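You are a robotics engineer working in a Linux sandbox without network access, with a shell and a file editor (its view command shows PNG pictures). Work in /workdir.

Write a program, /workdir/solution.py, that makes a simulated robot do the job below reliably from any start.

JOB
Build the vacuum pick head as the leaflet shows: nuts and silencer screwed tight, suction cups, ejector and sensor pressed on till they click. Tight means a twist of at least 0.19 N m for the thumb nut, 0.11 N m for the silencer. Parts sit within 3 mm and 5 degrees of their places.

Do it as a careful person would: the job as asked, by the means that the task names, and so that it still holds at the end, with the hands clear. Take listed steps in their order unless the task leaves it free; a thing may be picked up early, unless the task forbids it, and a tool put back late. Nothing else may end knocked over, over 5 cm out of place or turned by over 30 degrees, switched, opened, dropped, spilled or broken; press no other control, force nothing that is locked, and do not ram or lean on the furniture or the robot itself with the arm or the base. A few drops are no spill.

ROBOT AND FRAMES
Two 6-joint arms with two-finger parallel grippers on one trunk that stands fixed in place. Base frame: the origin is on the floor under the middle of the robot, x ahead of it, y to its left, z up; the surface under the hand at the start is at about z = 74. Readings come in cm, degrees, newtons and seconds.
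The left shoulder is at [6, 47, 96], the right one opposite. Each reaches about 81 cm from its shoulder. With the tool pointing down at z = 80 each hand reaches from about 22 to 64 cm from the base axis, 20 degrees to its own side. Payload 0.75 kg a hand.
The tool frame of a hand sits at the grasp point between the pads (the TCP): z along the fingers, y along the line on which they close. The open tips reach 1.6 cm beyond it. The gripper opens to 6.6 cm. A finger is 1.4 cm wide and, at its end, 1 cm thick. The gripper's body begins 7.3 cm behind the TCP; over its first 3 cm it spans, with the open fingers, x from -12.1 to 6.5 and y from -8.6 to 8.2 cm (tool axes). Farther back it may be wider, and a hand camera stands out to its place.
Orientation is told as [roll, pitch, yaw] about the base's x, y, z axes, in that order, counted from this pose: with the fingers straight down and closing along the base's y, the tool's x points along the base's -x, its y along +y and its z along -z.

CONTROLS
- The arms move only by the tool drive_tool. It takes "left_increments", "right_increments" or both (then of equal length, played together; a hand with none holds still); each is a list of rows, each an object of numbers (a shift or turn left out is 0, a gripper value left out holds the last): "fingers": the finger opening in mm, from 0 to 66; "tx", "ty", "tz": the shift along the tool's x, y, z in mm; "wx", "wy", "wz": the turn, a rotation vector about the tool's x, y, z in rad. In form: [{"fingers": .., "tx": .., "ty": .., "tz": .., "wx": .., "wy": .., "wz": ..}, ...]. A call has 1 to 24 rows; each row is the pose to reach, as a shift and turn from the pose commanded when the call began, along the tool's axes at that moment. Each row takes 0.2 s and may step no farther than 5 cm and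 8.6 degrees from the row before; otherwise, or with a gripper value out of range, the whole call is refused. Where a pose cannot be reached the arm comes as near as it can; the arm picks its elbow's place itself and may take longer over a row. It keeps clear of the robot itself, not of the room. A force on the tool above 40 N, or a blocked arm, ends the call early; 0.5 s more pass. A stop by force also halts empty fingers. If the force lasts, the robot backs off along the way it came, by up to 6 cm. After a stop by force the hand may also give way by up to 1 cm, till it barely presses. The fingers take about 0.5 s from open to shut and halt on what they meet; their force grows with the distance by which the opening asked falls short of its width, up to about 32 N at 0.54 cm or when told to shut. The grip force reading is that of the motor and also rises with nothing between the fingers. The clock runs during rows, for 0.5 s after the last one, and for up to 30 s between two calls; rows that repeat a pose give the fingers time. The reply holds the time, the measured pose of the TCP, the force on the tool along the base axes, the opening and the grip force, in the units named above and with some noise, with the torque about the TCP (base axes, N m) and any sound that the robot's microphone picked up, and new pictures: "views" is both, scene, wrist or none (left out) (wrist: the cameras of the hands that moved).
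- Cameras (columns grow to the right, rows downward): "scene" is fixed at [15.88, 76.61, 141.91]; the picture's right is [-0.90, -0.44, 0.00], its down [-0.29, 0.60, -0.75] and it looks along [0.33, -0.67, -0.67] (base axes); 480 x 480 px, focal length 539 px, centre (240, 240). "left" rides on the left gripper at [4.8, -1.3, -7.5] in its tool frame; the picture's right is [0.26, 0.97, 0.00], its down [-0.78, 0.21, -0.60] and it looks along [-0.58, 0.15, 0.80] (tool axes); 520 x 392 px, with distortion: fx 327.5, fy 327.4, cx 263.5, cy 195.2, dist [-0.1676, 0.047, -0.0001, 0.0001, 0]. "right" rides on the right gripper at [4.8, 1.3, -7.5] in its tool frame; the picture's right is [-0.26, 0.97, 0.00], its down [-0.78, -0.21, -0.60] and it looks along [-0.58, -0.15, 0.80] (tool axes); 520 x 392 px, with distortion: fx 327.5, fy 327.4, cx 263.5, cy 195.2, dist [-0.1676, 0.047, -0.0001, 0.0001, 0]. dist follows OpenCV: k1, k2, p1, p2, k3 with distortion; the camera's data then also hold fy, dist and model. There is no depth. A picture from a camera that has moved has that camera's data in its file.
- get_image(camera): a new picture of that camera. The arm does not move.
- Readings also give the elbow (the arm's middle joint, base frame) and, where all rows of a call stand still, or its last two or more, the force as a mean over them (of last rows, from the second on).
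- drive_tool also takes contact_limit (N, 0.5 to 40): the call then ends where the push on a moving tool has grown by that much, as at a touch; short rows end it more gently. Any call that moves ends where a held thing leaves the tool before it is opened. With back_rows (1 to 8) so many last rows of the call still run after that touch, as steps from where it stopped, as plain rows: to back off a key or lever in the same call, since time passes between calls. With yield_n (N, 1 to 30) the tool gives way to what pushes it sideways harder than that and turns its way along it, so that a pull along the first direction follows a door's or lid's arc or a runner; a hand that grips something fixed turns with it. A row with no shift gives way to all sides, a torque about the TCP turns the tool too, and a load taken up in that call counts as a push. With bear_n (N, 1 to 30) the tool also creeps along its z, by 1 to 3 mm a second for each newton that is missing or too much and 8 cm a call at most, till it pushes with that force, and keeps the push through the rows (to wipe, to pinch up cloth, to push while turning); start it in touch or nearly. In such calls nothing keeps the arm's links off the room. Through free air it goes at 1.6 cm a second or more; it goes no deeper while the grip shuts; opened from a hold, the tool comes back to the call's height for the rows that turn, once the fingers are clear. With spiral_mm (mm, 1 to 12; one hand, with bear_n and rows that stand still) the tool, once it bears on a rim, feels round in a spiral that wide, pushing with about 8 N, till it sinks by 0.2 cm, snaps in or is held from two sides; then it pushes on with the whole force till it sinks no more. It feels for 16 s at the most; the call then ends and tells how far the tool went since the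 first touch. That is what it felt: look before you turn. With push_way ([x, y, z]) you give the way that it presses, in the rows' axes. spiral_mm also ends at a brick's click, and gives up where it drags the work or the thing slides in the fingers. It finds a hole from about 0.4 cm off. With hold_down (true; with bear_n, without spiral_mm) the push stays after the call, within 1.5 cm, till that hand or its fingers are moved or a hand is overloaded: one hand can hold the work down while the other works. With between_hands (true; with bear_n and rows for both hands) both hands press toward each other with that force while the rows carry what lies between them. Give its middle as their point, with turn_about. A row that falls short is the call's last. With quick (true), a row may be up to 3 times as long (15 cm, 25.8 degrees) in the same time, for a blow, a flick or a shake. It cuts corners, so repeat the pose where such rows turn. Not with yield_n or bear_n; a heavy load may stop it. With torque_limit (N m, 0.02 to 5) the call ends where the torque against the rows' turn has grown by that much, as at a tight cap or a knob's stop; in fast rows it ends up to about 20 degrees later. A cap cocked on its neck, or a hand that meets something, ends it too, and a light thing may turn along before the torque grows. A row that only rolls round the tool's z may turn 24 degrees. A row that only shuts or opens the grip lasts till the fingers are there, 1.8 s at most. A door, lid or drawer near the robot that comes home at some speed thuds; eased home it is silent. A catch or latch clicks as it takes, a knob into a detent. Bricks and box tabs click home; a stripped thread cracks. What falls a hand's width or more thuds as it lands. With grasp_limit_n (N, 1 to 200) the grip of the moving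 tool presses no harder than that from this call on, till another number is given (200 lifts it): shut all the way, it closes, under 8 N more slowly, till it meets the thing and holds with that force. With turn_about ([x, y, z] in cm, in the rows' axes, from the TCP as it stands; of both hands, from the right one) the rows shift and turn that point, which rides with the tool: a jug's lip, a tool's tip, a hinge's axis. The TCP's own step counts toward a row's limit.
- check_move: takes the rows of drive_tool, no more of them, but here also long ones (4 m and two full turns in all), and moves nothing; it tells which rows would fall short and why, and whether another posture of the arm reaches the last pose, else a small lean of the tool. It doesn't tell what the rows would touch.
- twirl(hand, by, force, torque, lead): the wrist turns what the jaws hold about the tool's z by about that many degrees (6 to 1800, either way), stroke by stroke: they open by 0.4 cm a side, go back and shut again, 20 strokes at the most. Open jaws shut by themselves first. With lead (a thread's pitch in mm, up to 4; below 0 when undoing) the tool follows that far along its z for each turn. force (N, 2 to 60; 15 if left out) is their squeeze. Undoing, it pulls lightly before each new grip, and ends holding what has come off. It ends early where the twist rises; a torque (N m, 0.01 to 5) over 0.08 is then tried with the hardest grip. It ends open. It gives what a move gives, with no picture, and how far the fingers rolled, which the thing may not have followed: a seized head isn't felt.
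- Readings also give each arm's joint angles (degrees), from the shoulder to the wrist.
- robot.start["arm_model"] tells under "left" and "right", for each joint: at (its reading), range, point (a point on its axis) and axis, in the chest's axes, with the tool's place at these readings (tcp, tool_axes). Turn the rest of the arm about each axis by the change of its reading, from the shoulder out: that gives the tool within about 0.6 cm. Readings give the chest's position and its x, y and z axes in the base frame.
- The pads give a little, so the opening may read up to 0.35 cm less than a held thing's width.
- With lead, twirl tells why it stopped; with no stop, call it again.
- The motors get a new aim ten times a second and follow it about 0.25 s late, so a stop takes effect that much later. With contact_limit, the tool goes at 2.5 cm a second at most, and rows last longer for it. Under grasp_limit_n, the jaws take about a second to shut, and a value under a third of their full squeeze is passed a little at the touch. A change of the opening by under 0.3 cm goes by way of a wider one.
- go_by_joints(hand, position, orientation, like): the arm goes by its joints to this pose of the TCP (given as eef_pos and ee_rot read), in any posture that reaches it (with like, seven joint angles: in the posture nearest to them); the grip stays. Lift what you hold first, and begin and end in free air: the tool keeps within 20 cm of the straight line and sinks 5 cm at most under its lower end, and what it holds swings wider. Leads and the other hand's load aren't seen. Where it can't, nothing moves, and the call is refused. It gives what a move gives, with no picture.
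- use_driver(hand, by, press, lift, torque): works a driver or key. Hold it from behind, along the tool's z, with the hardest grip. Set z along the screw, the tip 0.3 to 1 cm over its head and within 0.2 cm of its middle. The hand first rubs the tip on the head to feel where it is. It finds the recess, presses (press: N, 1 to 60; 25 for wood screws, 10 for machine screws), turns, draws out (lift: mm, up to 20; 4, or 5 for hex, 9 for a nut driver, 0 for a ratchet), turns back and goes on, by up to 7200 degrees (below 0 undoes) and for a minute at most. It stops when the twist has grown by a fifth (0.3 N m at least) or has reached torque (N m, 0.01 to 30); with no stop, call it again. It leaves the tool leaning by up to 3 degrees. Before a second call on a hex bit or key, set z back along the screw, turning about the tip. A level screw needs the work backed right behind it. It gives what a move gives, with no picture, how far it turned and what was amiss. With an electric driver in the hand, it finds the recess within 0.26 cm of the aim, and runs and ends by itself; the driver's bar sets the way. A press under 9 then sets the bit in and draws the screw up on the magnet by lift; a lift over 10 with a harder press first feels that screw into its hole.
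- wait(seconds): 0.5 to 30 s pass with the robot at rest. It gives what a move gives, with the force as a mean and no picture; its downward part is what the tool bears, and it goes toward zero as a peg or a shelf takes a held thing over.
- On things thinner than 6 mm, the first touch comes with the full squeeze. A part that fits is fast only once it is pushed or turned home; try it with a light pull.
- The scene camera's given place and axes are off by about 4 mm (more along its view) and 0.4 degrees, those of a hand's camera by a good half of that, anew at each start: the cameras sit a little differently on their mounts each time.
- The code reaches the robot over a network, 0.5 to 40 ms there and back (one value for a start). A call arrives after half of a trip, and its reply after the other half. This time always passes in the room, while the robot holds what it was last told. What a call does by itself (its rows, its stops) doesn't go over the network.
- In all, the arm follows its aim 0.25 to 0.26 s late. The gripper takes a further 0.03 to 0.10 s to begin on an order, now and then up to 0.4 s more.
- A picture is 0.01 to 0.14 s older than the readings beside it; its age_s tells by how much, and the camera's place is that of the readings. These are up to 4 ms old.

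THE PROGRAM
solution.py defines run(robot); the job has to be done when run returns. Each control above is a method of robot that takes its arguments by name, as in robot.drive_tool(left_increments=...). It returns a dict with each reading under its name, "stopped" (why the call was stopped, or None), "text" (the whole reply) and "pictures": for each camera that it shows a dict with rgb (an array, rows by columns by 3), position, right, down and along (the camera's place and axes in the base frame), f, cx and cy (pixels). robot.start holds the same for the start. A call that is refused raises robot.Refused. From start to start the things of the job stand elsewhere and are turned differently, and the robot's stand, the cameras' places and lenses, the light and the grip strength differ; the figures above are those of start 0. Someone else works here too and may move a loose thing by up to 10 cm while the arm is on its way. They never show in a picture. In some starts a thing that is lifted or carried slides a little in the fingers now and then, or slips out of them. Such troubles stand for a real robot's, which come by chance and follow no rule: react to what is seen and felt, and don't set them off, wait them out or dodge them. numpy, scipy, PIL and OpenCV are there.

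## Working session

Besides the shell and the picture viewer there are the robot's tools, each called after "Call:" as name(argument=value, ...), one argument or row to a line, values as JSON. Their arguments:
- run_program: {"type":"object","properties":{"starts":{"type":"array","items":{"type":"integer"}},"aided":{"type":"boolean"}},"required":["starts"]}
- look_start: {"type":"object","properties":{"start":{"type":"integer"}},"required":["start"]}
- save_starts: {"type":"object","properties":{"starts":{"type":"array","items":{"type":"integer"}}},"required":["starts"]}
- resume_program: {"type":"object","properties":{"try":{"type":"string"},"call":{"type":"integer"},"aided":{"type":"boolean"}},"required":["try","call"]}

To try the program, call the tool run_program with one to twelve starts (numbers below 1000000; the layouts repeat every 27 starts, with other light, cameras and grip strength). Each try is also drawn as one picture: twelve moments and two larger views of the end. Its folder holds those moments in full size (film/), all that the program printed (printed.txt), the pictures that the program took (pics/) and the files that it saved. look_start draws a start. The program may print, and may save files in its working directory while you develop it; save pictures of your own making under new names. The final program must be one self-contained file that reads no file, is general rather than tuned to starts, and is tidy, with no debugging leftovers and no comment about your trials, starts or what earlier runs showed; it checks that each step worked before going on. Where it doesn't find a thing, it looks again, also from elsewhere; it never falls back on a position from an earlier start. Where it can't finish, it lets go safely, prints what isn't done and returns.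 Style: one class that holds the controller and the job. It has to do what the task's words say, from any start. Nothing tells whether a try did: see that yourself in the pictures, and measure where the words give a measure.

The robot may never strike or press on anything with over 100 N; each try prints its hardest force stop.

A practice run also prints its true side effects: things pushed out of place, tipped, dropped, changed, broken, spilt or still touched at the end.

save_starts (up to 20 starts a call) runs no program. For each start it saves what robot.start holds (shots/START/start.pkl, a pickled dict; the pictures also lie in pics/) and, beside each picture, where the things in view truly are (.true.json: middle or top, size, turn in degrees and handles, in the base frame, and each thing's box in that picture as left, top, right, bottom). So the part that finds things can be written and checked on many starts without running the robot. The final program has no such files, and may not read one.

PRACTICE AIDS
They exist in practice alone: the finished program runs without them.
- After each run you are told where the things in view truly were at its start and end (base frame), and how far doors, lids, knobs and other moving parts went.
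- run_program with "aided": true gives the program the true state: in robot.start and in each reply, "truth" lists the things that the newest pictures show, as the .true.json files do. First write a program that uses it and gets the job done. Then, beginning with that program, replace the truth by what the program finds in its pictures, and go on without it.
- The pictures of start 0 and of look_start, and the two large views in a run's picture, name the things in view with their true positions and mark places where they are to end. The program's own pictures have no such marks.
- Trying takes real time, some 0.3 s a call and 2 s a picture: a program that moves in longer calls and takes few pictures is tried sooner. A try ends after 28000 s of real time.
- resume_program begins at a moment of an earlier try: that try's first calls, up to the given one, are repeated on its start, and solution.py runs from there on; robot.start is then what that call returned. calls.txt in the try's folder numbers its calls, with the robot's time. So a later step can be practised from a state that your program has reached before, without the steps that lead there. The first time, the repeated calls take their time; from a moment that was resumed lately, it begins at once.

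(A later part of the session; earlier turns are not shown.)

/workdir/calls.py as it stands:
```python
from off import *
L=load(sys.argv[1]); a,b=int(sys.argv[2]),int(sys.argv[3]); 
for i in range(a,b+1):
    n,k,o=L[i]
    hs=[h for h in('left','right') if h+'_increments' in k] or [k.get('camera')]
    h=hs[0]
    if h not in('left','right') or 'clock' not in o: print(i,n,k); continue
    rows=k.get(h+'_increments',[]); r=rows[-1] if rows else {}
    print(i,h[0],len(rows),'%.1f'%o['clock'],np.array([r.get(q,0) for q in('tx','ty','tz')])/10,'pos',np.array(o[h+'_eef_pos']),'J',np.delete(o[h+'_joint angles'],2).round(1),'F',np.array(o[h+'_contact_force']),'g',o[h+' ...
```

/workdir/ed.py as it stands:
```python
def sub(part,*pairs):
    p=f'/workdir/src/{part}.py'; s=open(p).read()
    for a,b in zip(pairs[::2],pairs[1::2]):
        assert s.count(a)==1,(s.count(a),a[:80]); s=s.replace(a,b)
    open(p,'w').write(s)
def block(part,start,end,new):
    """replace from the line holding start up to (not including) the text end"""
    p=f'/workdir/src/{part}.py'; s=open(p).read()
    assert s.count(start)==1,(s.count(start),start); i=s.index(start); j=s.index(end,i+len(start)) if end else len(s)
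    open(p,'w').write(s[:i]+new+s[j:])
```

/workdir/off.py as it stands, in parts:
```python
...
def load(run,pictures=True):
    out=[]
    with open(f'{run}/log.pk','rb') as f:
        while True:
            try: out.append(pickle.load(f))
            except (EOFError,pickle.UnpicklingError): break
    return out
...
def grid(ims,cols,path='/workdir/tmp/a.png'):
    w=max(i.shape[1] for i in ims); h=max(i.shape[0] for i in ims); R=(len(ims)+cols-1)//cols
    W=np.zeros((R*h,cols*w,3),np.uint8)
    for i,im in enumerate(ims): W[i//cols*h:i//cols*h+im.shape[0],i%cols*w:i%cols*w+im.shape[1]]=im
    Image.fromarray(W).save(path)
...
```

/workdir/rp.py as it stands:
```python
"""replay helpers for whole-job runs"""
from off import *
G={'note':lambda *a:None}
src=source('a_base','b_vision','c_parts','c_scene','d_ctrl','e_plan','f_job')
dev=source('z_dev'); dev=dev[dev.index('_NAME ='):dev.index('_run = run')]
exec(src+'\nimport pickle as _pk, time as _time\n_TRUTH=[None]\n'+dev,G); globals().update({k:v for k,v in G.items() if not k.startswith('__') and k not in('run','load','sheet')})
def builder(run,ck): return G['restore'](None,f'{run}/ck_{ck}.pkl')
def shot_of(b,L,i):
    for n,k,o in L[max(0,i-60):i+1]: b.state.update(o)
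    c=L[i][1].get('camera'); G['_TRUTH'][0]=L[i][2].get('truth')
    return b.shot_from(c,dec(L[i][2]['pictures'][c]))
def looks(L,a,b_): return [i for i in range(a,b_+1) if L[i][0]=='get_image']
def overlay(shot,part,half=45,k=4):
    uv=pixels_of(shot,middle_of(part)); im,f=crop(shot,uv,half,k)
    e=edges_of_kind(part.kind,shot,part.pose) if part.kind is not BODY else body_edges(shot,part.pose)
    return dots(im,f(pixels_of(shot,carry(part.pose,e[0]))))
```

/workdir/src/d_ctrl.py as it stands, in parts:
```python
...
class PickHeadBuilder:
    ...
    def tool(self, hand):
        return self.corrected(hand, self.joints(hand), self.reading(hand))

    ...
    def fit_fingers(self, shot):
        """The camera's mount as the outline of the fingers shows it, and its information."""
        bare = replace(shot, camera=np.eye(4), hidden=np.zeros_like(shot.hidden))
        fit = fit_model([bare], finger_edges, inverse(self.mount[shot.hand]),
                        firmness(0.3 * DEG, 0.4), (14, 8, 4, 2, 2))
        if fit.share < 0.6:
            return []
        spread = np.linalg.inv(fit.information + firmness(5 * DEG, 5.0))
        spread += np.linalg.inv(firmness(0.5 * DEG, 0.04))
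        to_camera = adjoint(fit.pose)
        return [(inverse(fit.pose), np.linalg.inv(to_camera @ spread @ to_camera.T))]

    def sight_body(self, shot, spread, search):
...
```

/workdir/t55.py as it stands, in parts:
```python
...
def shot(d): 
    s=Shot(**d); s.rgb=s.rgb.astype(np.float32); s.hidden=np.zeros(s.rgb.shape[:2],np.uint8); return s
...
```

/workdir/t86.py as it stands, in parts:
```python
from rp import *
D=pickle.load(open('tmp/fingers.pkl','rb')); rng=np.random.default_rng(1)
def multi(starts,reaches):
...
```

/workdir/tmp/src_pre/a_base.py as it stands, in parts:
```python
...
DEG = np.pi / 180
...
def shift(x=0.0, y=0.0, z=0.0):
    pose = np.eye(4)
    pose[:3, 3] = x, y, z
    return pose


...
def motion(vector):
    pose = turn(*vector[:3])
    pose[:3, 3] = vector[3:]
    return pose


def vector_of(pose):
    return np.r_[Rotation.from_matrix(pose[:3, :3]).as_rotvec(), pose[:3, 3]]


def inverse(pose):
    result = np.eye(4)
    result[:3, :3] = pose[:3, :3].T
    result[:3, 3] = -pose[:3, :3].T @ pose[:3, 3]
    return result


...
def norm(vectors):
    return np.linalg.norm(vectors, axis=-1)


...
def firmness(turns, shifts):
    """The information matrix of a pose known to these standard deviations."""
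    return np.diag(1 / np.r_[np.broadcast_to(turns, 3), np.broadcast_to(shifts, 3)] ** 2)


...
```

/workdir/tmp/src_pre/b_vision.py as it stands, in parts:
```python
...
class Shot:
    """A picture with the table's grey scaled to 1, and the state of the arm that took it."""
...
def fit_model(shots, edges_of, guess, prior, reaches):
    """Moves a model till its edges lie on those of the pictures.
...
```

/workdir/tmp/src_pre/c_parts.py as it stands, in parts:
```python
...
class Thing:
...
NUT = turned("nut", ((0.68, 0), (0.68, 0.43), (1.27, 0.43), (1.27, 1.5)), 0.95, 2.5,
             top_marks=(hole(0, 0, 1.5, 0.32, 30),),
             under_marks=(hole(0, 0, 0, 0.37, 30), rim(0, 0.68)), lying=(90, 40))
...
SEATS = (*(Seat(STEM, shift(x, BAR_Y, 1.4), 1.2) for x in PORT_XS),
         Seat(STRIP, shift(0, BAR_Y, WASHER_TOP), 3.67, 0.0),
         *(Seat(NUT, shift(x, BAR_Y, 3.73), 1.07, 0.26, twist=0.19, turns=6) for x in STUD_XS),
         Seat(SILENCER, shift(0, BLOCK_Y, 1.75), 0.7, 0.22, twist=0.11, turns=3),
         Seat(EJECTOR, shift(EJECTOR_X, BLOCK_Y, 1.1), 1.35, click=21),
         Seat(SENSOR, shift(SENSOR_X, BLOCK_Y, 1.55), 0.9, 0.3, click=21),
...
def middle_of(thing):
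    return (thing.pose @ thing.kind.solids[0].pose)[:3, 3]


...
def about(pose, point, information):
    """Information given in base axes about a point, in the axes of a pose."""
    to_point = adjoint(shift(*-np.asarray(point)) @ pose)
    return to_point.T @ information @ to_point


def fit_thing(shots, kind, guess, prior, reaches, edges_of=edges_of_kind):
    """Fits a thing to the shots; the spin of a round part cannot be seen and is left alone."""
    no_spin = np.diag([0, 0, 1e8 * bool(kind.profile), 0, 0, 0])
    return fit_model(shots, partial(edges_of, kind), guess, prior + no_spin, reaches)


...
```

View /workdir/tmp/a.png

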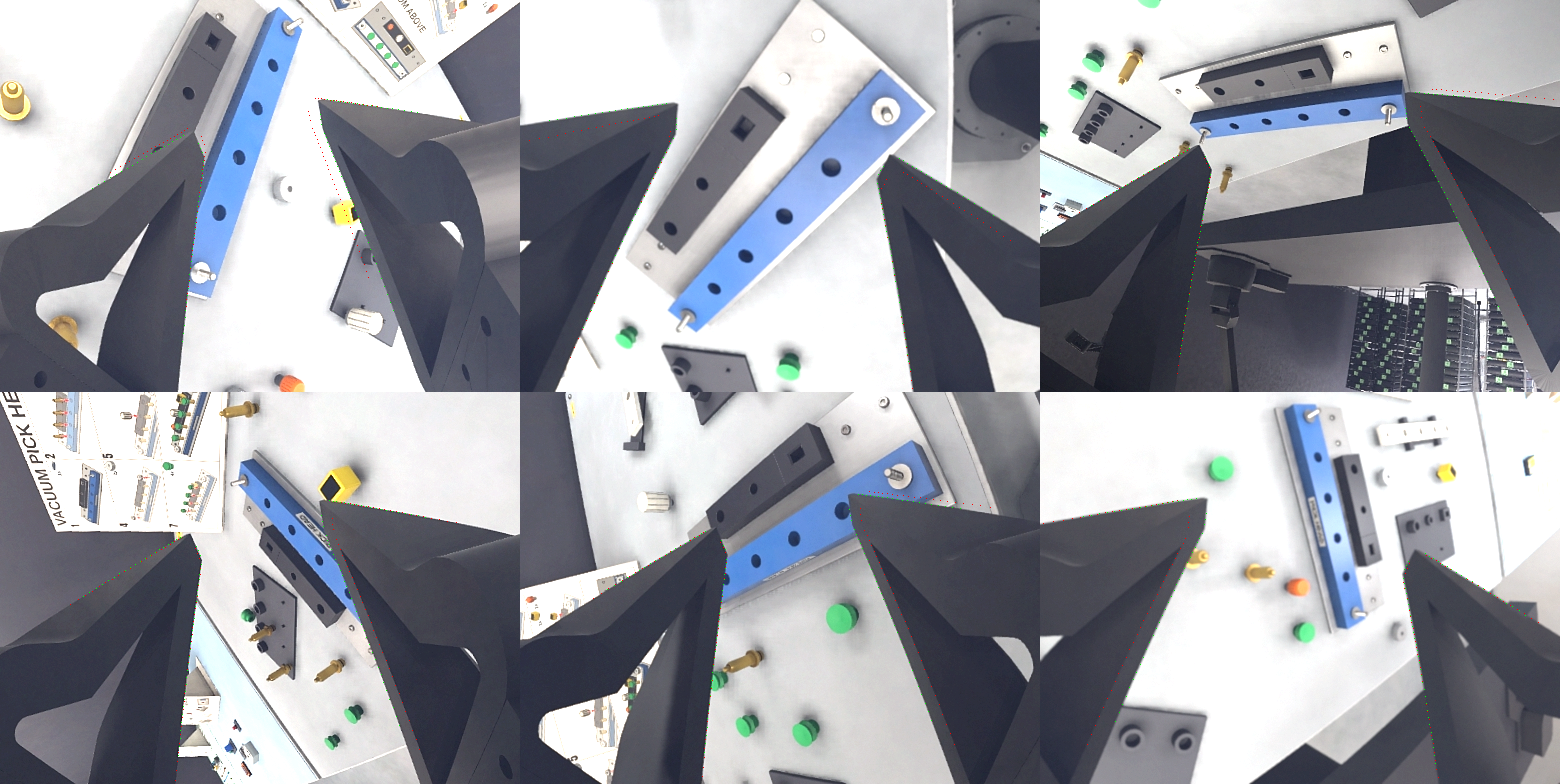

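```bash
cd /workdir && cat > t85.py <<'E'
from rp import *
D=pickle.load(open('tmp/fingers.pkl','rb')); rng=np.random.default_rng(1)
def multi(starts,reaches,floor):
    def f(bare,mount):
        flat=replace(bare,rgb=np.maximum(bare.rgb,floor))
        fits=[fit_model([flat],finger_edges,inverse(mount@shift(*s)),firmness(0.03*DEG,0.4),reaches) for s in starts]
        best=max(fits,key=lambda f:f.count)
        return fit_model([bare],finger_edges,best.pose,firmness(0.3*DEG,0.4),(4,2,2))
    return f
A=list(product((-0.25,0.25),(-0.25,0.25),(-0.45,0.45)))
M={'A.3':multi(A,(16,8,4),0.3),'A.4':multi(A,(16,8,4),0.4),'A.5':multi(A,(16,8,4),0.5),'one.4':multi([(0,0,0)],(40,25,14,8,4),0.4),'A.4w':multi(A,(24,14,8,4),0.4)}
R={k:[] for k in M}; T={k:0 for k in M}
for run,i,h,rgb,lens,gap,mount in D:
    bare=Shot(rgb.astype(np.float32)/100,lens,np.eye(4),np.zeros(rgb.shape[:2],np.uint8),h,gap=gap)
    for _ in range(2):
        e=rng.normal(size=6)*np.r_[[0.2*DEG]*3,0.15,0.15,0.3]*1.5
        for k,f in M.items():
            t=time.process_time(); fit=f(bare,mount@motion(e)); T[k]+=time.process_time()-t
            v=vector_of(inverse(mount)@inverse(fit.pose)); R[k].append((norm(v[3:]),norm(v[:3])/DEG,fit.share,norm(e[3:5])))
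for k,r in R.items():
    r=np.array(r); bad=r[:,0]>0.22
    print(k,'n',len(r),'bad',bad.sum(),'bad&accepted',(bad&(r[:,2]>=0.6)).sum(),'good share pct',np.percentile(r[~bad,2],[1,5,50]),'bad shares',np.sort(r[bad,2])[::-1][:12],'err',np.percentile(r[~bad,0],[50,95]),'t',round(T[k]/len(r),3))
E
python3 t85.py
```

```text
A.3 n 342 bad 9 bad&accepted 9 good share pct [0.74 0.82 0.98] bad shares [0.9  0.89 0.88 0.84 0.79 0.65 0.65 0.63 0.62] err [0.04 0.08] t 0.078
A.4 n 342 bad 2 bad&accepted 2 good share pct [0.71 0.82 0.98] bad shares [0.66 0.66] err [0.04 0.08] t 0.077
A.5 n 342 bad 2 bad&accepted 2 good share pct [0.71 0.82 0.98] bad shares [0.66 0.66] err [0.04 0.08] t 0.077
one.4 n 342 bad 2 bad&accepted 2 good share pct [0.72 0.82 0.98] bad shares [0.65 0.64] err [0.04 0.08] t 0.023
A.4w n 342 bad 1 bad&accepted 1 good share pct [0.71 0.82 0.97] bad shares [0.66] err [0.04 0.08] t 0.102
```

```bash
cd /workdir && python3 - <<'E'
from ed import *
sub('d_ctrl','''        """The camera's mount as the outline of the fingers shows it, and its information."""
        bare = replace(shot, camera=np.eye(4), hidden=np.zeros_like(shot.hidden))
        fit = fit_model([bare], finger_edges, inverse(self.mount[shot.hand]),
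                        firmness(0.3 * DEG, 0.4), (14, 8, 4, 2, 2))
        if fit.share < 0.6:
''','''        """The camera's mount as the outline of the fingers shows it, and its information.

        The outline is first looked for with all dark tones made alike, to hide the fingers' ribs.
        """
        bare = replace(shot, camera=np.eye(4), hidden=np.zeros_like(shot.hidden))
        fit = fit_model([replace(bare, rgb=np.maximum(bare.rgb, 0.4))], finger_edges,
                        inverse(self.mount[shot.hand]), firmness(0.03 * DEG, 0.4),
                        (40, 25, 14, 8, 4))
        fit = fit_model([bare], finger_edges, fit.pose, firmness(0.3 * DEG, 0.4), (4, 2, 2))
        if fit.share < 0.7:
''')
E
f(){ awk -v a=$2 -v z=$3 -F'[][]' '$2>=a && $2<=z' runs/038_start$1/notes.txt | cut -c1-${4:-200}; echo; }
f 1002 192 208; f 1009 500 513; f 1009 538 545 ;  f 1003 296 304; f 1003 378 383; f 1012 386 392; f 1015 324 330
```

```text
[197]   body [-0.14  0.    0.04] 516 0.95
[197]   sits stem [ 0.05 -0.03  0.02] 1.0 104 true [ 7.45 -2.87  4.  ] tilt 0 yaw 141
[197] CK 3 clock 389.6 cpu 138
[202] inspect strip [ 29.33 -33.37  74.69] str(29,-33,0.0 m0.86)
[202] FETCH strip right cost 4.0 lean 0/0 grip [0.   0.   1.75] -> seat
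[204]   sight strip [ 0.01  0.05 -0.06] 0.7 141 1.0
[206] STOP drive_tool stopped in row 4 (right hand): the force on the tool passed its limit at 42 N (the readings are from after the stop); the commanded pose is now the me
[206] SETBACK the hand did not get to its place 

[502]   shut 2.36 2.5
[503]   tighten -42 0.18 0.03 
[508]   body [-0.65  0.09  0.2 ] 438 0.97
[508]   sits silencer [-0.06 -0.01  0.01] 0.86 133 true [-0.02  3.3   4.  ] tilt 0 yaw 199
[508] CK 7 clock 831.0 cpu 165
[513] inspect ejector [21.1  -4.39 75.59] cup(29,-3,0.1 m1.00)
[513] SETBACK the ejector is not where it was 

[539]   body [-0.13  0.04  0.02] 1013 0.87
[539] survey lea(73,9,0.0 m0.74) ste(40,33,-0.0 m0.99) fit(36,-27,-0.0 m0.91) str(58,-25,0.0 m0.64) cup(29,-3,-0.0 m0.99) cup(53,47,-0.2 m0.96) cup(56,14,-0.1 m0.96) cup(28,17,-0.1 m0.96) sen(45,-38,0
[545] inspect ejector [21.31 -4.46 75.56] cup(29,-3,0.0 m0.98)
[545] SETBACK the ejector is not where it was 

[298]   body [-0.06  0.02  0.01] 506 0.91
[298]   sits strip [ 0.02 -0.09 -0.05] 0.93 123 true [ 0.15 -2.75  3.3 ] tilt 0 yaw 0
[298] CK 4 clock 517.7 cpu 156
[302] inspect nut [28.05  0.01 74.75] cup(37,0,-0.0 m0.97) nut(28,-0,-0.0 m0.90)
[302] FETCH nut right cost 2.2 lean 0/0 grip [0.  0.  2.2] -> seat
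[304]   sight nut [-0.29 -0.27 -0.  ] 0.0 7 0.07
[304] SETBACK the nut is not where it was 

[378]   centre [-0.26  0.05 -0.68]
[383]   sight nut [-0.04 -0.1  -0.18] 0.1 40 0.4
[383] SETBACK the nut is not where it was 

[386]   centre [-0.04  0.25 -0.42]
[392]   sight nut [-0.13 -0.09 -0.09] 0.1 41 0.41
[392] SETBACK the nut is not where it was 

[326]   stroke 756 False 0.08 [ 0.15 -0.14  0.5 ] [-0.64  0.21  1.24]
[327]   centre [ 0.44 -0.15  0.48]
[330]   sight nut [-0.1   0.03 -0.06] 0.1 41 0.43
[330] SETBACK the nut is not where it was 
```

```bash
cd /workdir && cat t63.py; sed -n '/def inspect/,/def tool_costs/p' src/e_plan.py; python3 calls.py runs/038_start1002 200 209 | cut -c1-220
```

```text
from rp import *
run=sys.argv[1]; name=sys.argv[2]; a=int(sys.argv[3])
L=load(run); seen={}
for i,(n,k,o) in enumerate(L):
    if i<a or not o.get('pictures'): continue
    for t in o.get('truth') or []:
        if t['name']==name: seen.setdefault((tuple(np.round(t['centre'],0).tolist()),t['tilt']//10*10),[]).append(i)
for k,v in seen.items(): print(k,len(v),v[:12])
print([ (t['name'],t['centre'],t['yaw']) for t in L[0][2]['truth'] if 'body' in t['name']])
    def inspect(self, part):
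        """Looks closely at a part and its neighbours; returns it as it now is."""
        middle = middle_of(part)
        if part.kind is STRIP:
            shots = self.views(points_of(part), (22, 34))
            strip = fitted_strip(shots, part.pose)
            if strip.merit < 0.7:
                strip = max(strip, find_strip(shots, self.table, self.things(part)), key=merit_of)
            self.loose[self.loose.index(part)] = strip
            if strip.merit < 0.6:
                raise Setback("the strip is not where it was")
        else:
            shots = self.views(middle + ring_of(3.5), (17, 24))
        for stand in self.stands():
            fit = fit_thing([masked(shot, self.loose) for shot in shots], stand.kind, stand.pose,
                            FLAT, (12, 8, 4, 2))
            if fit.share > 0.65 and fit.count > 60:
                stand.pose = fit.pose
        self.renew_parts(shots, middle, [part])
        note("inspect", part.kind.name, middle, report(self, [p for p in self.loose if norm(middle_of(p) - middle) < 9]))  #D
        again = [new for new in self.loose if new.kind is part.kind and new is not part
                 and new.merit > 0.4 and (new.kind is STRIP or norm(middle_of(new) - middle) < 3.5)]
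        if not again:
            raise Setback(f"the {part.kind.name} is not where it was")
        return min(again, key=lambda new: norm(middle_of(new) - middle))

    # ------------------------------------------------------------------------ planning

    def tool_costs(self, tools, widths, things, seat=None, least=LEAST_ROOM):
200 get_image {'camera': 'right'}
201 r 13 398.8 [-13.35   9.02   1.48] pos [ 24.77 -22.51  95.24] J [ 44.6 -11.4 125.1  14.7  57.6  95.5] F [-3.9 -3.8 -1.3] g 6.61  
202 get_image {'camera': 'right'}
203 r 19 404.2 [-14.97  -4.04  11.2 ] pos [ 29.34 -32.98  80.77] J [ 30.9   6.9 137.2   0.1  35.5 -47.3] F [ 1.8 -0.2  2.5] g 4.11  
204 get_image {'camera': 'right'}
205 r 3 405.5 [0.06 0.03 3.07] pos [ 29.28 -33.05  77.78] J [ 30.5  12.9 137.8   1.2  29.5 -48.5] F [0.7 1.4 3.6] g 4.11  
206 r 4 407.2 [ 0.1  -0.01  2.04] pos [ 29.5  -33.1   76.37] J [ 30.1  15.8 137.9   1.4  25.9 -49.2] F [ 0.  -0.5  7.1] g 4.45 stopped in row 4 (right hand): the force on the tool passed  
207 r 1 408.0 [-0.02 -0.02 -0.17] pos [ 29.43 -33.08  76.4 ] J [ 30.3  15.8 138.    1.4  26.  -49. ] F [1.4 0.2 1.1] g 4.15  
208 r 2 408.9 [0. 0. 0.] pos [ 29.43 -33.08  76.4 ] J [ 30.3  15.8 138.    1.4  26.1 -48.9] F [ 0.4  0.6 -1.6] g 4.16  
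209 r 5 410.5 [-0.38 -0.42 -5.63] pos [ 29.38 -33.21  81.49] J [ 30.2   5.6 137.    0.7  37.3 -48.3] F [-1.7 -0.7 -5.1] g 4.15  
```

```bash
cd /workdir && f(){ awk -v a=$2 -v z=$3 -F'[][]' '$2>=a && $2<=z' runs/038_start$1/notes.txt | cut -c1-${4:-200}; echo; }
f 1002 209 255 ; python3 calls.py runs/038_start1002 238 250 | cut -c1-160; python3 t63.py runs/038_start1002 "retaining strip" 0 | head -4; python3 t63.py runs/038_start1009 "ejector cartridge" 0 | head -5;  f 1009 577 625 260; sed -n '/def drive/,/def reach/p' src/d_ctrl.py
```

```text
[234]   body [-0.21 -0.05 -0.06] 839 0.86
[234] survey lea(77,2,0.0 m0.77) ste(43,31,0.0 m0.97) fit(41,-32,-0.0 m0.91) str(54,-35,-0.0 m0.82) str(28,-28,0.6 t19 m0.87) eje(57,-7,-0.0 m1.00) cup(54,-0,0.0 m0.98) cup(59,11,0.2 m0.96) sen(72,-23
[239] inspect strip [ 28.23 -28.43  74.93] str(28,-28,0.0 m0.90)
[239] FETCH strip right cost 3.9 lean 0/0 grip [0.   0.   1.75] -> seat
[241]   sight strip [ 0.04  0.02 -0.08] 0.5 142 1.0
[244]   sight strip [-0.01  0.    0.03] 0.1 141 1.0
[244]   at grasp [-0.05 -0.05 -0.03] true-est [-0.09  0.14  0.05] tilt 0/0
[245]   shut 2.69 2.8
[246]   held strip 1.0 141
[249]   load -0.12 [-0.    0.01  0.02] 141 139 1.0 (141, 139) H [0.06 0.   1.78] true-est [-0.26  0.23  0.05] tilt 1/1
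[249]   body [0.08 0.03 0.05] 75 1.0

238 r 6 468.5 [-12.75   7.8   -5.18] pos [ 21.94 -21.91  93.65] J [ 59.9  14.2 101.5  -3.5  96.   11.7] F [-3.6 -6.8 -1.3] g 6.58  
239 get_image {'camera': 'right'}
240 r 7 471.7 [-5.94 -6.73 12.63] pos [ 28.01 -28.26  80.65] J [ 40.7   9.7 133.3  -0.7  37.3 -36.7] F [ 4.   5.4 -2.3] g 4.04  
241 get_image {'camera': 'right'}
242 r 4 473.2 [0.36 0.23 3.73] pos [ 28.15 -28.23  77.74] J [ 40.1  14.9 134.3   0.5  30.3 -38.4] F [1.5 2.7 3. ] g 4.04  
243 r 4 474.5 [-0.04  0.11  2.03] pos [ 28.13 -28.24  75.68] J [ 40.1  18.9 134.5   0.6  26.1 -38.4] F [1.4 2.  3.3] g 4.04  
244 get_image {'camera': 'right'}
245 r 2 475.8 [0. 0. 0.] pos [ 28.09 -28.26  75.66] J [ 40.1  18.9 134.5   0.6  26.  -38.4] F [3.3 1.7 8.5] g 2.69  
246 get_image {'camera': 'right'}
247 r 4 477.3 [-0.71 -0.5  -4.4 ] pos [ 27.83 -28.34  78.93] J [ 40.1  12.4 134.4   1.   33.2 -38.6] F [-1.8 -0.6 -6.2] g 2.69  
248 r 10 480.1 [-23.96 -11.52  -5.15] pos [44.53 -7.25 85.32] J [ 45.9  47.6  55.    0.   77.6 -41.6] F [-10.4 -10.2  -0.6] g 2.69  
249 get_image {'camera': 'right'}
250 r 2 481.7 [0.06 0.21 1.72] pos [44.57 -7.   84.08] J [ 45.9  48.1  56.4   0.6  74.9 -41.6] F [0.6 2.7 2.1] g 2.69  
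((29.0, -33.0, 74.0), 0) 60 [0, 1, 4, 7, 10, 12, 14, 17, 21, 25, 27, 29]
((28.0, -28.0, 74.0), 0) 17 [211, 213, 215, 217, 219, 221, 224, 226, 228, 230, 232, 234]
((44.0, -7.0, 84.0), 0) 1 [249]
((45.0, -7.0, 77.0), 0) 8 [269, 271, 273, 275, 278, 280, 283, 292]
((21.0, -5.0, 76.0), 0) 68 [9, 14, 30, 45, 47, 60, 81, 114, 116, 158, 160, 162]
((46.0, 10.0, 82.0), 0) 1 [622]
((46.0, 11.0, 77.0), 0) 37 [634, 637, 639, 641, 645, 647, 651, 663, 666, 668, 670, 674]
[('pick head body', [45.5, 2.0, 76.4], -91.0)]
[602]   body [-0.02 -0.08 -0.01] 1148 0.87
[602] survey lea(73,9,0.0 m0.76) ste(40,33,-0.1 m1.00) fit(36,-27,-0.1 m0.95) str(58,-25,-0.1 m0.82) cup(29,-3,0.1 m0.98) cup(53,47,-0.2 m0.97) cup(56,14,-0.0 m0.97) cup(28,17,-0.1 m0.96) eje(21,-4,-0.1 m0.85) sen(45,-38,-0.0 m0.80)
[606] inspect ejector [21.2  -4.23 75.52] eje(21,-4,0.1 m0.97) cup(29,-3,0.1 m0.97)
[606] FETCH ejector left cost 1.8 lean 8/7 grip [ 0.16 -0.    3.64] -> seat
[608]   sight ejector [-0.12 -0.03 -0.08] 0.3 86 0.99
[616]   sight ejector [0.16 0.03 0.22] 0.2 85 0.91
[616]   at grasp [-0.08  0.15  0.19] true-est [-0.35 -0.41 -0.23] tilt 0/0
[617]   shut 1.76 1.9
[618]   held ejector 0.87 66
[622]   load -0.03 [0.   0.01 0.01] 71 71 0.93 (71, 66) H [0.39 0.   3.44] true-est [ 0.01 -1.01 -0.05] tilt 3/0
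[622]   body [ 0.15 -0.01 -0.06] 199 0.87

    def drive(self, hand, aims, fingers=None, **options):
        """Commands these poses, one a row; returns the reply of the last call."""
        for first in range(0, len(aims), 20):
            steps = [vector_of(inverse(self.aim[hand]) @ aim) for aim in aims[first:first + 20]]
            reply = self.send(hand, steps, fingers, **options)
            if reply["stopped"]:
                break
        return reply

    def roll(self, hand, angle, **options):
        """Turns the last joint alone to this angle."""
        way = angle - arm_joints(self.shoulder[hand], self.aim[hand])[5]
        angles = np.r_[np.linspace(0, way, 2 + int(abs(way) / (23.5 * DEG)))[1:], way]
        return self.send(hand, np.outer(angles, (0, 0, 1, 0, 0, 0)), None, **options)

    def follow(self, hand, path, pace=4.0, rest=1, push=None, **options):
        """Leads the joints along a path of readings, at pace cm a row, allowing for friction.

        With push, a force in base axes, the commands end as far beyond the path as gives that
        force. Without, the way is free, and what the joints miss corrects the known command.
        """
        shoulder = self.shoulder[hand]
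        place = self.joints_for(hand, self.tool(hand))
        command = arm_joints(shoulder, self.aim[hand])
        stations, moved = [command], np.zeros(6, bool)
        for goal in path:
            moving = np.abs(goal - place) > SMALLEST_TRIM
            command = np.where(moving, goal + joint_lead(goal, goal > place), command)
            place, moved = np.where(moving, goal, place), moved | moving
            stations.append(command)
        if push is not None:
            stations.append(command + self.levers(hand)[3:].T @ push / JOINT_STIFFNESS)
        reply = self.drive(hand, self.rows_along(hand, stations, pace, rest), **options)
        if push is None and not reply["stopped"]:
            miss = self.joints_for(hand, self.tool(hand)) - place
            miss -= 0.6 * np.clip(miss, -JOINT_SCATTER, JOINT_SCATTER)
            self.aim[hand] = arm_chain(shoulder, command + miss * moved)[0]
        return reply

    def rows_along(self, hand, stations, pace, rest):
        """Poses along a path of joint commands, no farther apart than a row may step."""
        dense = np.concatenate([np.linspace(a, b, 2 + int(np.abs(b - a).max() / (1.0 * DEG)))[1:]
                                for a, b in zip(stations, stations[1:])])
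        poses = [self.aim[hand]] + [arm_chain(self.shoulder[hand], joints)[0] for joints in dense]
        rows = [poses[0]]
        for pose, following in zip(poses[1:], poses[2:]):
            step = inverse(rows[-1]) @ following
            if norm(step[:3, 3]) > pace or np.trace(step) < 2 + 2 * np.cos(8.3 * DEG):
                rows.append(pose)
        return rows[1:] + [poses[-1]] * (1 + rest)

    def slide(self, hand, tool, pace=2.0, **options):
        """Moves the tool straight to a nearby pose."""
        start = self.tool(hand)
        whole = vector_of(inverse(start) @ tool)
        count = 1 + int(max(norm(whole[3:]) / 1.5, norm(whole[:3]) / (6 * DEG)))
        path = self.joints_for(hand, np.array([start @ motion(whole * (i + 1) / count)
                                               for i in range(count)]))
        if np.isnan(path).any():
            raise Setback("a pose is out of reach")
        return self.follow(hand, path, pace, **options)

    def settle(self, hand, tool, across=0.06, upright=0.2, tries=6):
        """Trims the joints till the tool truly rests at the pose.

        Once height and lean are right, only the joints with little friction are used, if they
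        keep the height. It gives up where something bears the hand.
        """
        for attempt in range(tries + 1):
            now = self.tool(hand)
            miss = np.r_[vector_of(tool @ inverse(now))[:3], tool[:3, 3] - now[:3, 3]]
            roughly = abs(miss[5]) < upright and norm(miss[:2]) < 1.1 * DEG
            if roughly and norm(miss[3:5]) < across and abs(miss[2]) < (0.2 + 3 * across) * DEG:
                return True
            if attempt == tries or self.state[hand + "_contact_force"][2] > 14:
                return False
            levers, change = self.levers(hand), np.zeros(6)
            change[EASY_JOINTS] = np.linalg.solve(levers[2:5, EASY_JOINTS], miss[2:5])
            if not roughly or abs(levers[5] @ change) > upright:
                if roughly: note("  six joints", miss[3:], levers[5] @ change)  #D
                change = np.linalg.solve(levers, miss)
            if not np.abs(change).max() < 12 * DEG:
                raise Setback("the arm does not come to its pose")
            if self.follow(hand, [self.joints_for(hand, now) + change], 2.0, 0)["stopped"]:
                return False

    def reach(self, hand, tool, across, upright, tries=3, pace=2.0):
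```

```bash
cd /workdir && grep -a -h "sight nut" runs/03[468]*/notes.txt | awk '{print int($NF*20)/20}' | sort -n | uniq -c | tr '\n' ';'; echo; grep -a -h "sight sil" runs/03[468]*/notes.txt | awk '{print int($NF*20)/20}' | sort -n | uniq -c | tr '\n' ';'; echo
cat > t87.py <<'E'
from rp import *
ims=[]
for run,ck,i in (('runs/038_start1003','4',383),('runs/038_start1012','4',392),('runs/038_start1015','4',330)):
    L=load(run); b=builder(run,ck)
    for j in looks(L,i-7,i)[-2:]:
        s=shot_of(b,L,j)
        t=min([t for t in L[j][2]['truth'] if 'nut' in t['name']],key=lambda t:norm(np.array(t['centre'])-b.tool(s.hand)[:3,3]))
        seat=min([x for x in SEATS if x.kind is NUT],key=lambda x:norm((b.body@x.pose)[:3,3]-t['centre']))
        pose=b.body@seat.pose@shift(z=t['centre'][2]-78.4); part=Thing(NUT,pose)
        prior=about(pose,middle_of(part),firmness((0.2*DEG,0.2*DEG,6*DEG),(0.6,0.6,0.15)))
        fit=fit_thing([s],NUT,pose,prior,(10,6,4,2)); print(run,j,t['centre'],t['tilt'],middle_of(Thing(NUT,fit.pose)),fit.share,fit.count,b.tool(s.hand)[:3,3])
        ims.append(overlay(s,Thing(NUT,fit.pose),70,3))
grid([ims[i] for i in (0,2,4,1,3,5)],3)
E
python3 t87.py; grep -n "NUT = " -A8 src/c_parts.py; sed -n '/^def telltale_spots/,/^def strange/p' src/c_scene.py;  sed -n '/^def find_table/,/^def /p' src/c_scene.py
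```

```text
      2 0;      1 0.05;      1 0.2;      2 0.3;      4 0.35;      5 0.4;      1 0.45;      3 0.5;      1 0.55;      2 0.6;      1 0.7;      6 0.75;     28 0.8;     55 0.85;    220 0.9;    417 0.95;     47 1;
      1 0.4;      6 0.75;      8 0.8;     42 0.85;     65 0.9;    112 0.95;      1 1;
runs/038_start1003 383 [49.2, -8.7, 78.8] 0 [49.3  -8.1  78.71] 0.44 44 [49.47 -7.89 80.65]
runs/038_start1012 392 [41.7, 4.6, 78.7] 0 [42.44  4.15 78.66] 0.41 41 [41.97  4.51 79.84]
runs/038_start1015 323 [38.7, 9.3, 78.9] 0 [38.52  8.97 78.98] 0.9795918367346939 96 [38.8   8.93 80.16]
runs/038_start1015 330 [38.3, 9.4, 78.8] 0 [38.78  8.88 78.77] 0.43564356435643564 44 [38.73  8.95 80.05]
115:NUT = turned("nut", ((0.68, 0), (0.68, 0.43), (1.27, 0.43), (1.27, 1.5)), 0.95, 2.5,
116-             top_marks=(hole(0, 0, 1.5, 0.32, 30),),
117-             under_marks=(hole(0, 0, 0, 0.37, 30), rim(0, 0.68)), lying=(90, 40))
118-SILENCER = turned("silencer", ((0.45, 0), (0.45, 0.7), (1.08, 0.7), (1.08, 1.2), (1.25, 1.25),
119-                               (1.25, 4.25), (1.05, 4.5)), 3.0, 2.5, plug=1.2,
120-                  top_marks=(rim(4.5, 1.05),), under_marks=(rim(0, 0.45), rim(0.7, 1.08)),
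121-                  side_marks=(circle_edge((0, 0, 1.22), 1.22, (0.7, 0.55, 0.35), 60),))
122-EJECTOR = turned("ejector", ((0.45, 0), (0.55, 0.25), (0.55, 1.35), (0.95, 1.35), (0.94, 3.0),
123-                             (0.8, 3.2)), 2.4, 1.9, tint=(0.8, -0.25, -0.55), plug=1.35,
def telltale_spots(known, area, shot):
    """Pixels that show the colour or the bore of a part, each with the kinds that it may be."""
    light, green, red, yellow = hues(cv2.GaussianBlur(shot.rgb, (0, 0), 0.8))
    untinted = [thing for thing in known if thing.kind in (BODY, STRIP)]
    free, scale = open_ground(shot, [thing for thing in known if thing not in untinted], area)
    tints = ((green > 0.14, (CUP,)), (red > 0.4, (EJECTOR,)),
             ((yellow > 0.22) & (red < 0.4) & (green < 0.1), (STEM, SENSOR)))
    spots = [(pixel, kinds) for mask, kinds in tints for pixel in blobs_of(mask & free, scale, 0.8)]
    free &= grown(np.any([mask for mask, _ in tints], 0).astype(np.uint8), 4) == 0
    free &= masked(shot, untinted, 3).hidden == 0
    cream = free & (yellow > 0.04) & (light > 0.6)
    spots += [(pixel, (SILENCER,)) for pixel in blobs_of(cream, scale, 1.5)]
    return spots + [(pixel, (NUT,)) for pixel in bores_in(shot, light, free)]


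def strange_spots(known, trays, area, kinds, shot):
def find_table(shots):
    """The box of the table's top, as far back as the arms have work to do."""
    rgb, known = mosaic(shots, TABLE)
    light = np.ma.array(rgb.mean(2), mask=~known)
    x, y = map_points()[:, 0, 0], map_points()[0, :, 1]
    ahead = np.ma.median(light[:, np.abs(y) < 45], axis=1).filled(0)
    rise = (ahead[2:] - ahead[:-2]) * (x[1:-1] < 34) * (ahead[2:] > 0.7)
    near = x[1:-1][rise.argmax()]
    beside = np.ma.median(light[(x > near + 2) & (x < 80)], axis=0).filled(0) < 0.55
    return ((near, y[beside & (y < -45)].max(initial=-65), 0),
            (79.0, y[beside & (y > 45)].min(initial=65), 0))


def find_leaflet(shots):Traceback (most recent call last):
  File "/workdir/t87.py", line 13, in <module>
    grid([ims[i] for i in (0,2,4,1,3,5)],3)
          ~~~^^^
IndexError: list index out of range
```

View /workdir/tmp/a.png

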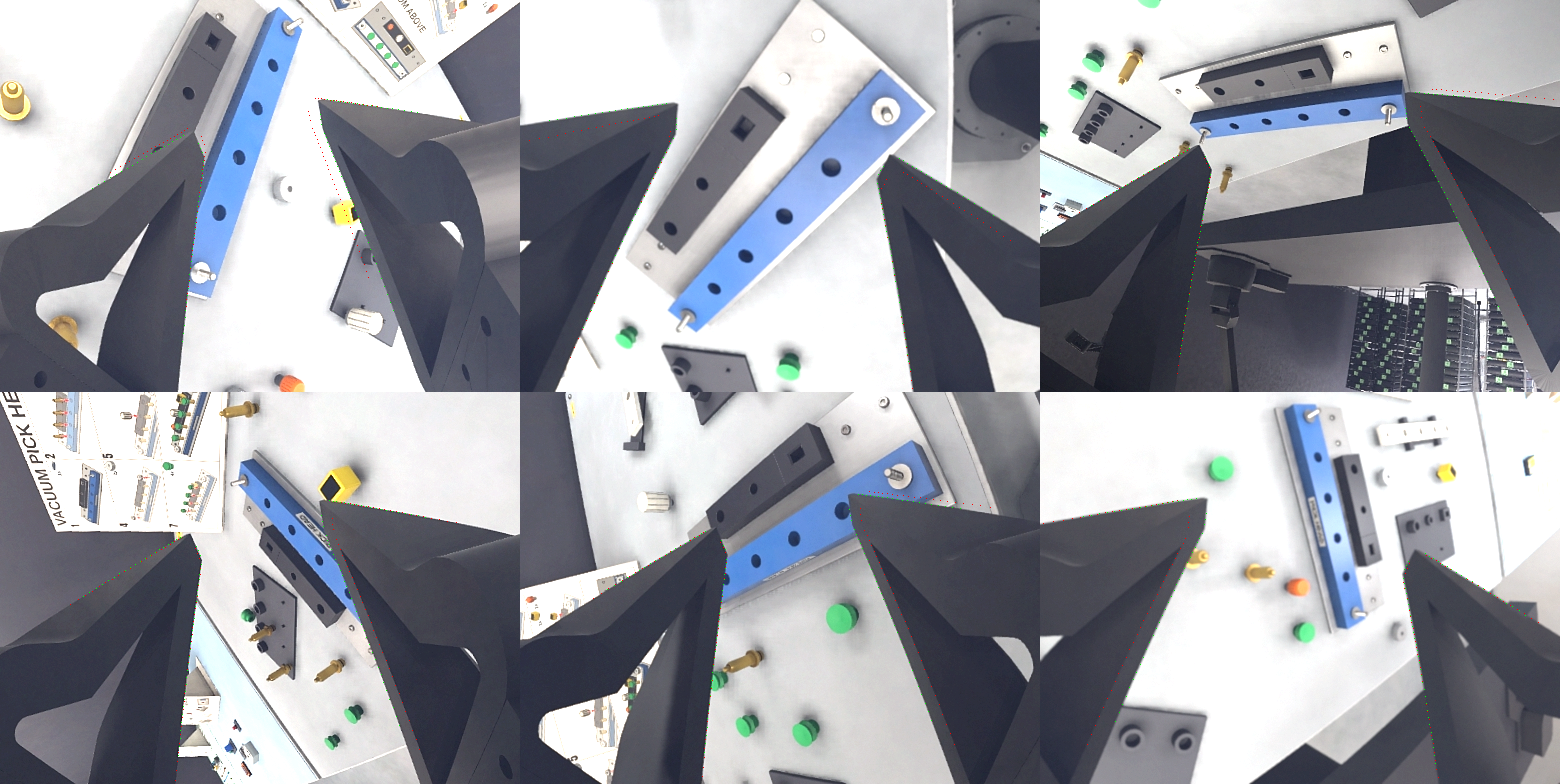

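```bash
cd /workdir && sed -i 's/^grid(.*/grid(ims,4)/' t87.py && python3 t87.py; grep -n "flat\|np.maximum(bare" src/d_ctrl.py | head; f(){ awk -v a=$2 -v z=$3 -F'[][]' '$2>=a && $2<=z' runs/038_start$1/notes.txt | cut -c1-${4:-200}; echo; }; f 1003 362 383; f 1012 372 392; f 1015 314 330
```

```text
runs/038_start1003 383 [49.2, -8.7, 78.8] 0 [49.3  -8.1  78.71] 0.44 44 [49.47 -7.89 80.65]
runs/038_start1012 392 [41.7, 4.6, 78.7] 0 [42.44  4.15 78.66] 0.41 41 [41.97  4.51 79.84]
runs/038_start1015 323 [38.7, 9.3, 78.9] 0 [38.52  8.97 78.98] 0.9795918367346939 96 [38.8   8.93 80.16]
runs/038_start1015 330 [38.3, 9.4, 78.8] 0 [38.78  8.88 78.77] 0.43564356435643564 44 [38.73  8.95 80.05]
70:        self.fixtures = [Thing(UNSEEN, flat_pose(60, 0, -90 * DEG))]
381:        good = np.flatnonzero(np.isfinite(costs) & (lines[:, 2] < -0.55))[:200]
466:        fit = fit_model([replace(bare, rgb=np.maximum(bare.rgb, 0.4))], finger_edges,
[363]   sight nut [0.04 0.08 0.07] 0.1 95 0.99
[363]   centre [0.21 0.15 0.58]
[367]   stroke 454 False 0.04 [-0.06 -0.06  0.55] [-0.   -0.08  1.38]
[368]   centre [0.   0.07 0.27]
[374]   sight nut [ 0.01 -0.01 -0.07] 0.1 97 0.97
[374]   centre [0.32 0.01 0.67]
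[377]   stroke 753 False 0.05 [-0.07 -0.06  0.48] [ 0.36 -0.    2.36]
[378]   centre [-0.26  0.05 -0.68]
[383]   sight nut [-0.04 -0.1  -0.18] 0.1 40 0.4
[383] SETBACK the nut is not where it was 

[372]   sight nut [-0.06  0.38 -0.33] 0.1 91 0.91
[372]   centre [-0.34  0.39  0.32]
[375]   stroke 747 False 0.05 [-0.2  -0.05  0.49] [-0.2   0.01  1.6 ]
[378]   sight nut [-0.26  0.07 -0.11] 0.1 94 0.94
[380]   stroke 1045 False 0.05 [-0.26 -0.32  0.38] [0.   0.06 1.82]
[383]   sight nut [ 0.1   0.07 -0.08] 0.1 95 0.95
[385]   stroke 1345 False 0.06 [-0.33 -0.23  0.31] [ 0.05 -0.23  2.28]
[386]   centre [-0.04  0.25 -0.42]
[392]   sight nut [-0.13 -0.09 -0.09] 0.1 41 0.41
[392] SETBACK the nut is not where it was 

[314]   centre [ 0.11 -0.07 -0.26]
[317]   sight nut [ 0.   -0.04 -0.05] 0.1 98 0.98
[317]   centre [ 0.07 -0.17  0.38]
[320]   stroke 457 False 0.01 [0.04 0.   0.57] [ 0.27 -0.27  1.76]
[323]   sight nut [-0.14 -0.11 -0.07] 0.1 96 0.98
[323]   centre [-0.28  0.05 -0.23]
[326]   stroke 756 False 0.08 [ 0.15 -0.14  0.5 ] [-0.64  0.21  1.24]
[327]   centre [ 0.44 -0.15  0.48]
[330]   sight nut [-0.1   0.03 -0.06] 0.1 41 0.43
[330] SETBACK the nut is not where it was 
```

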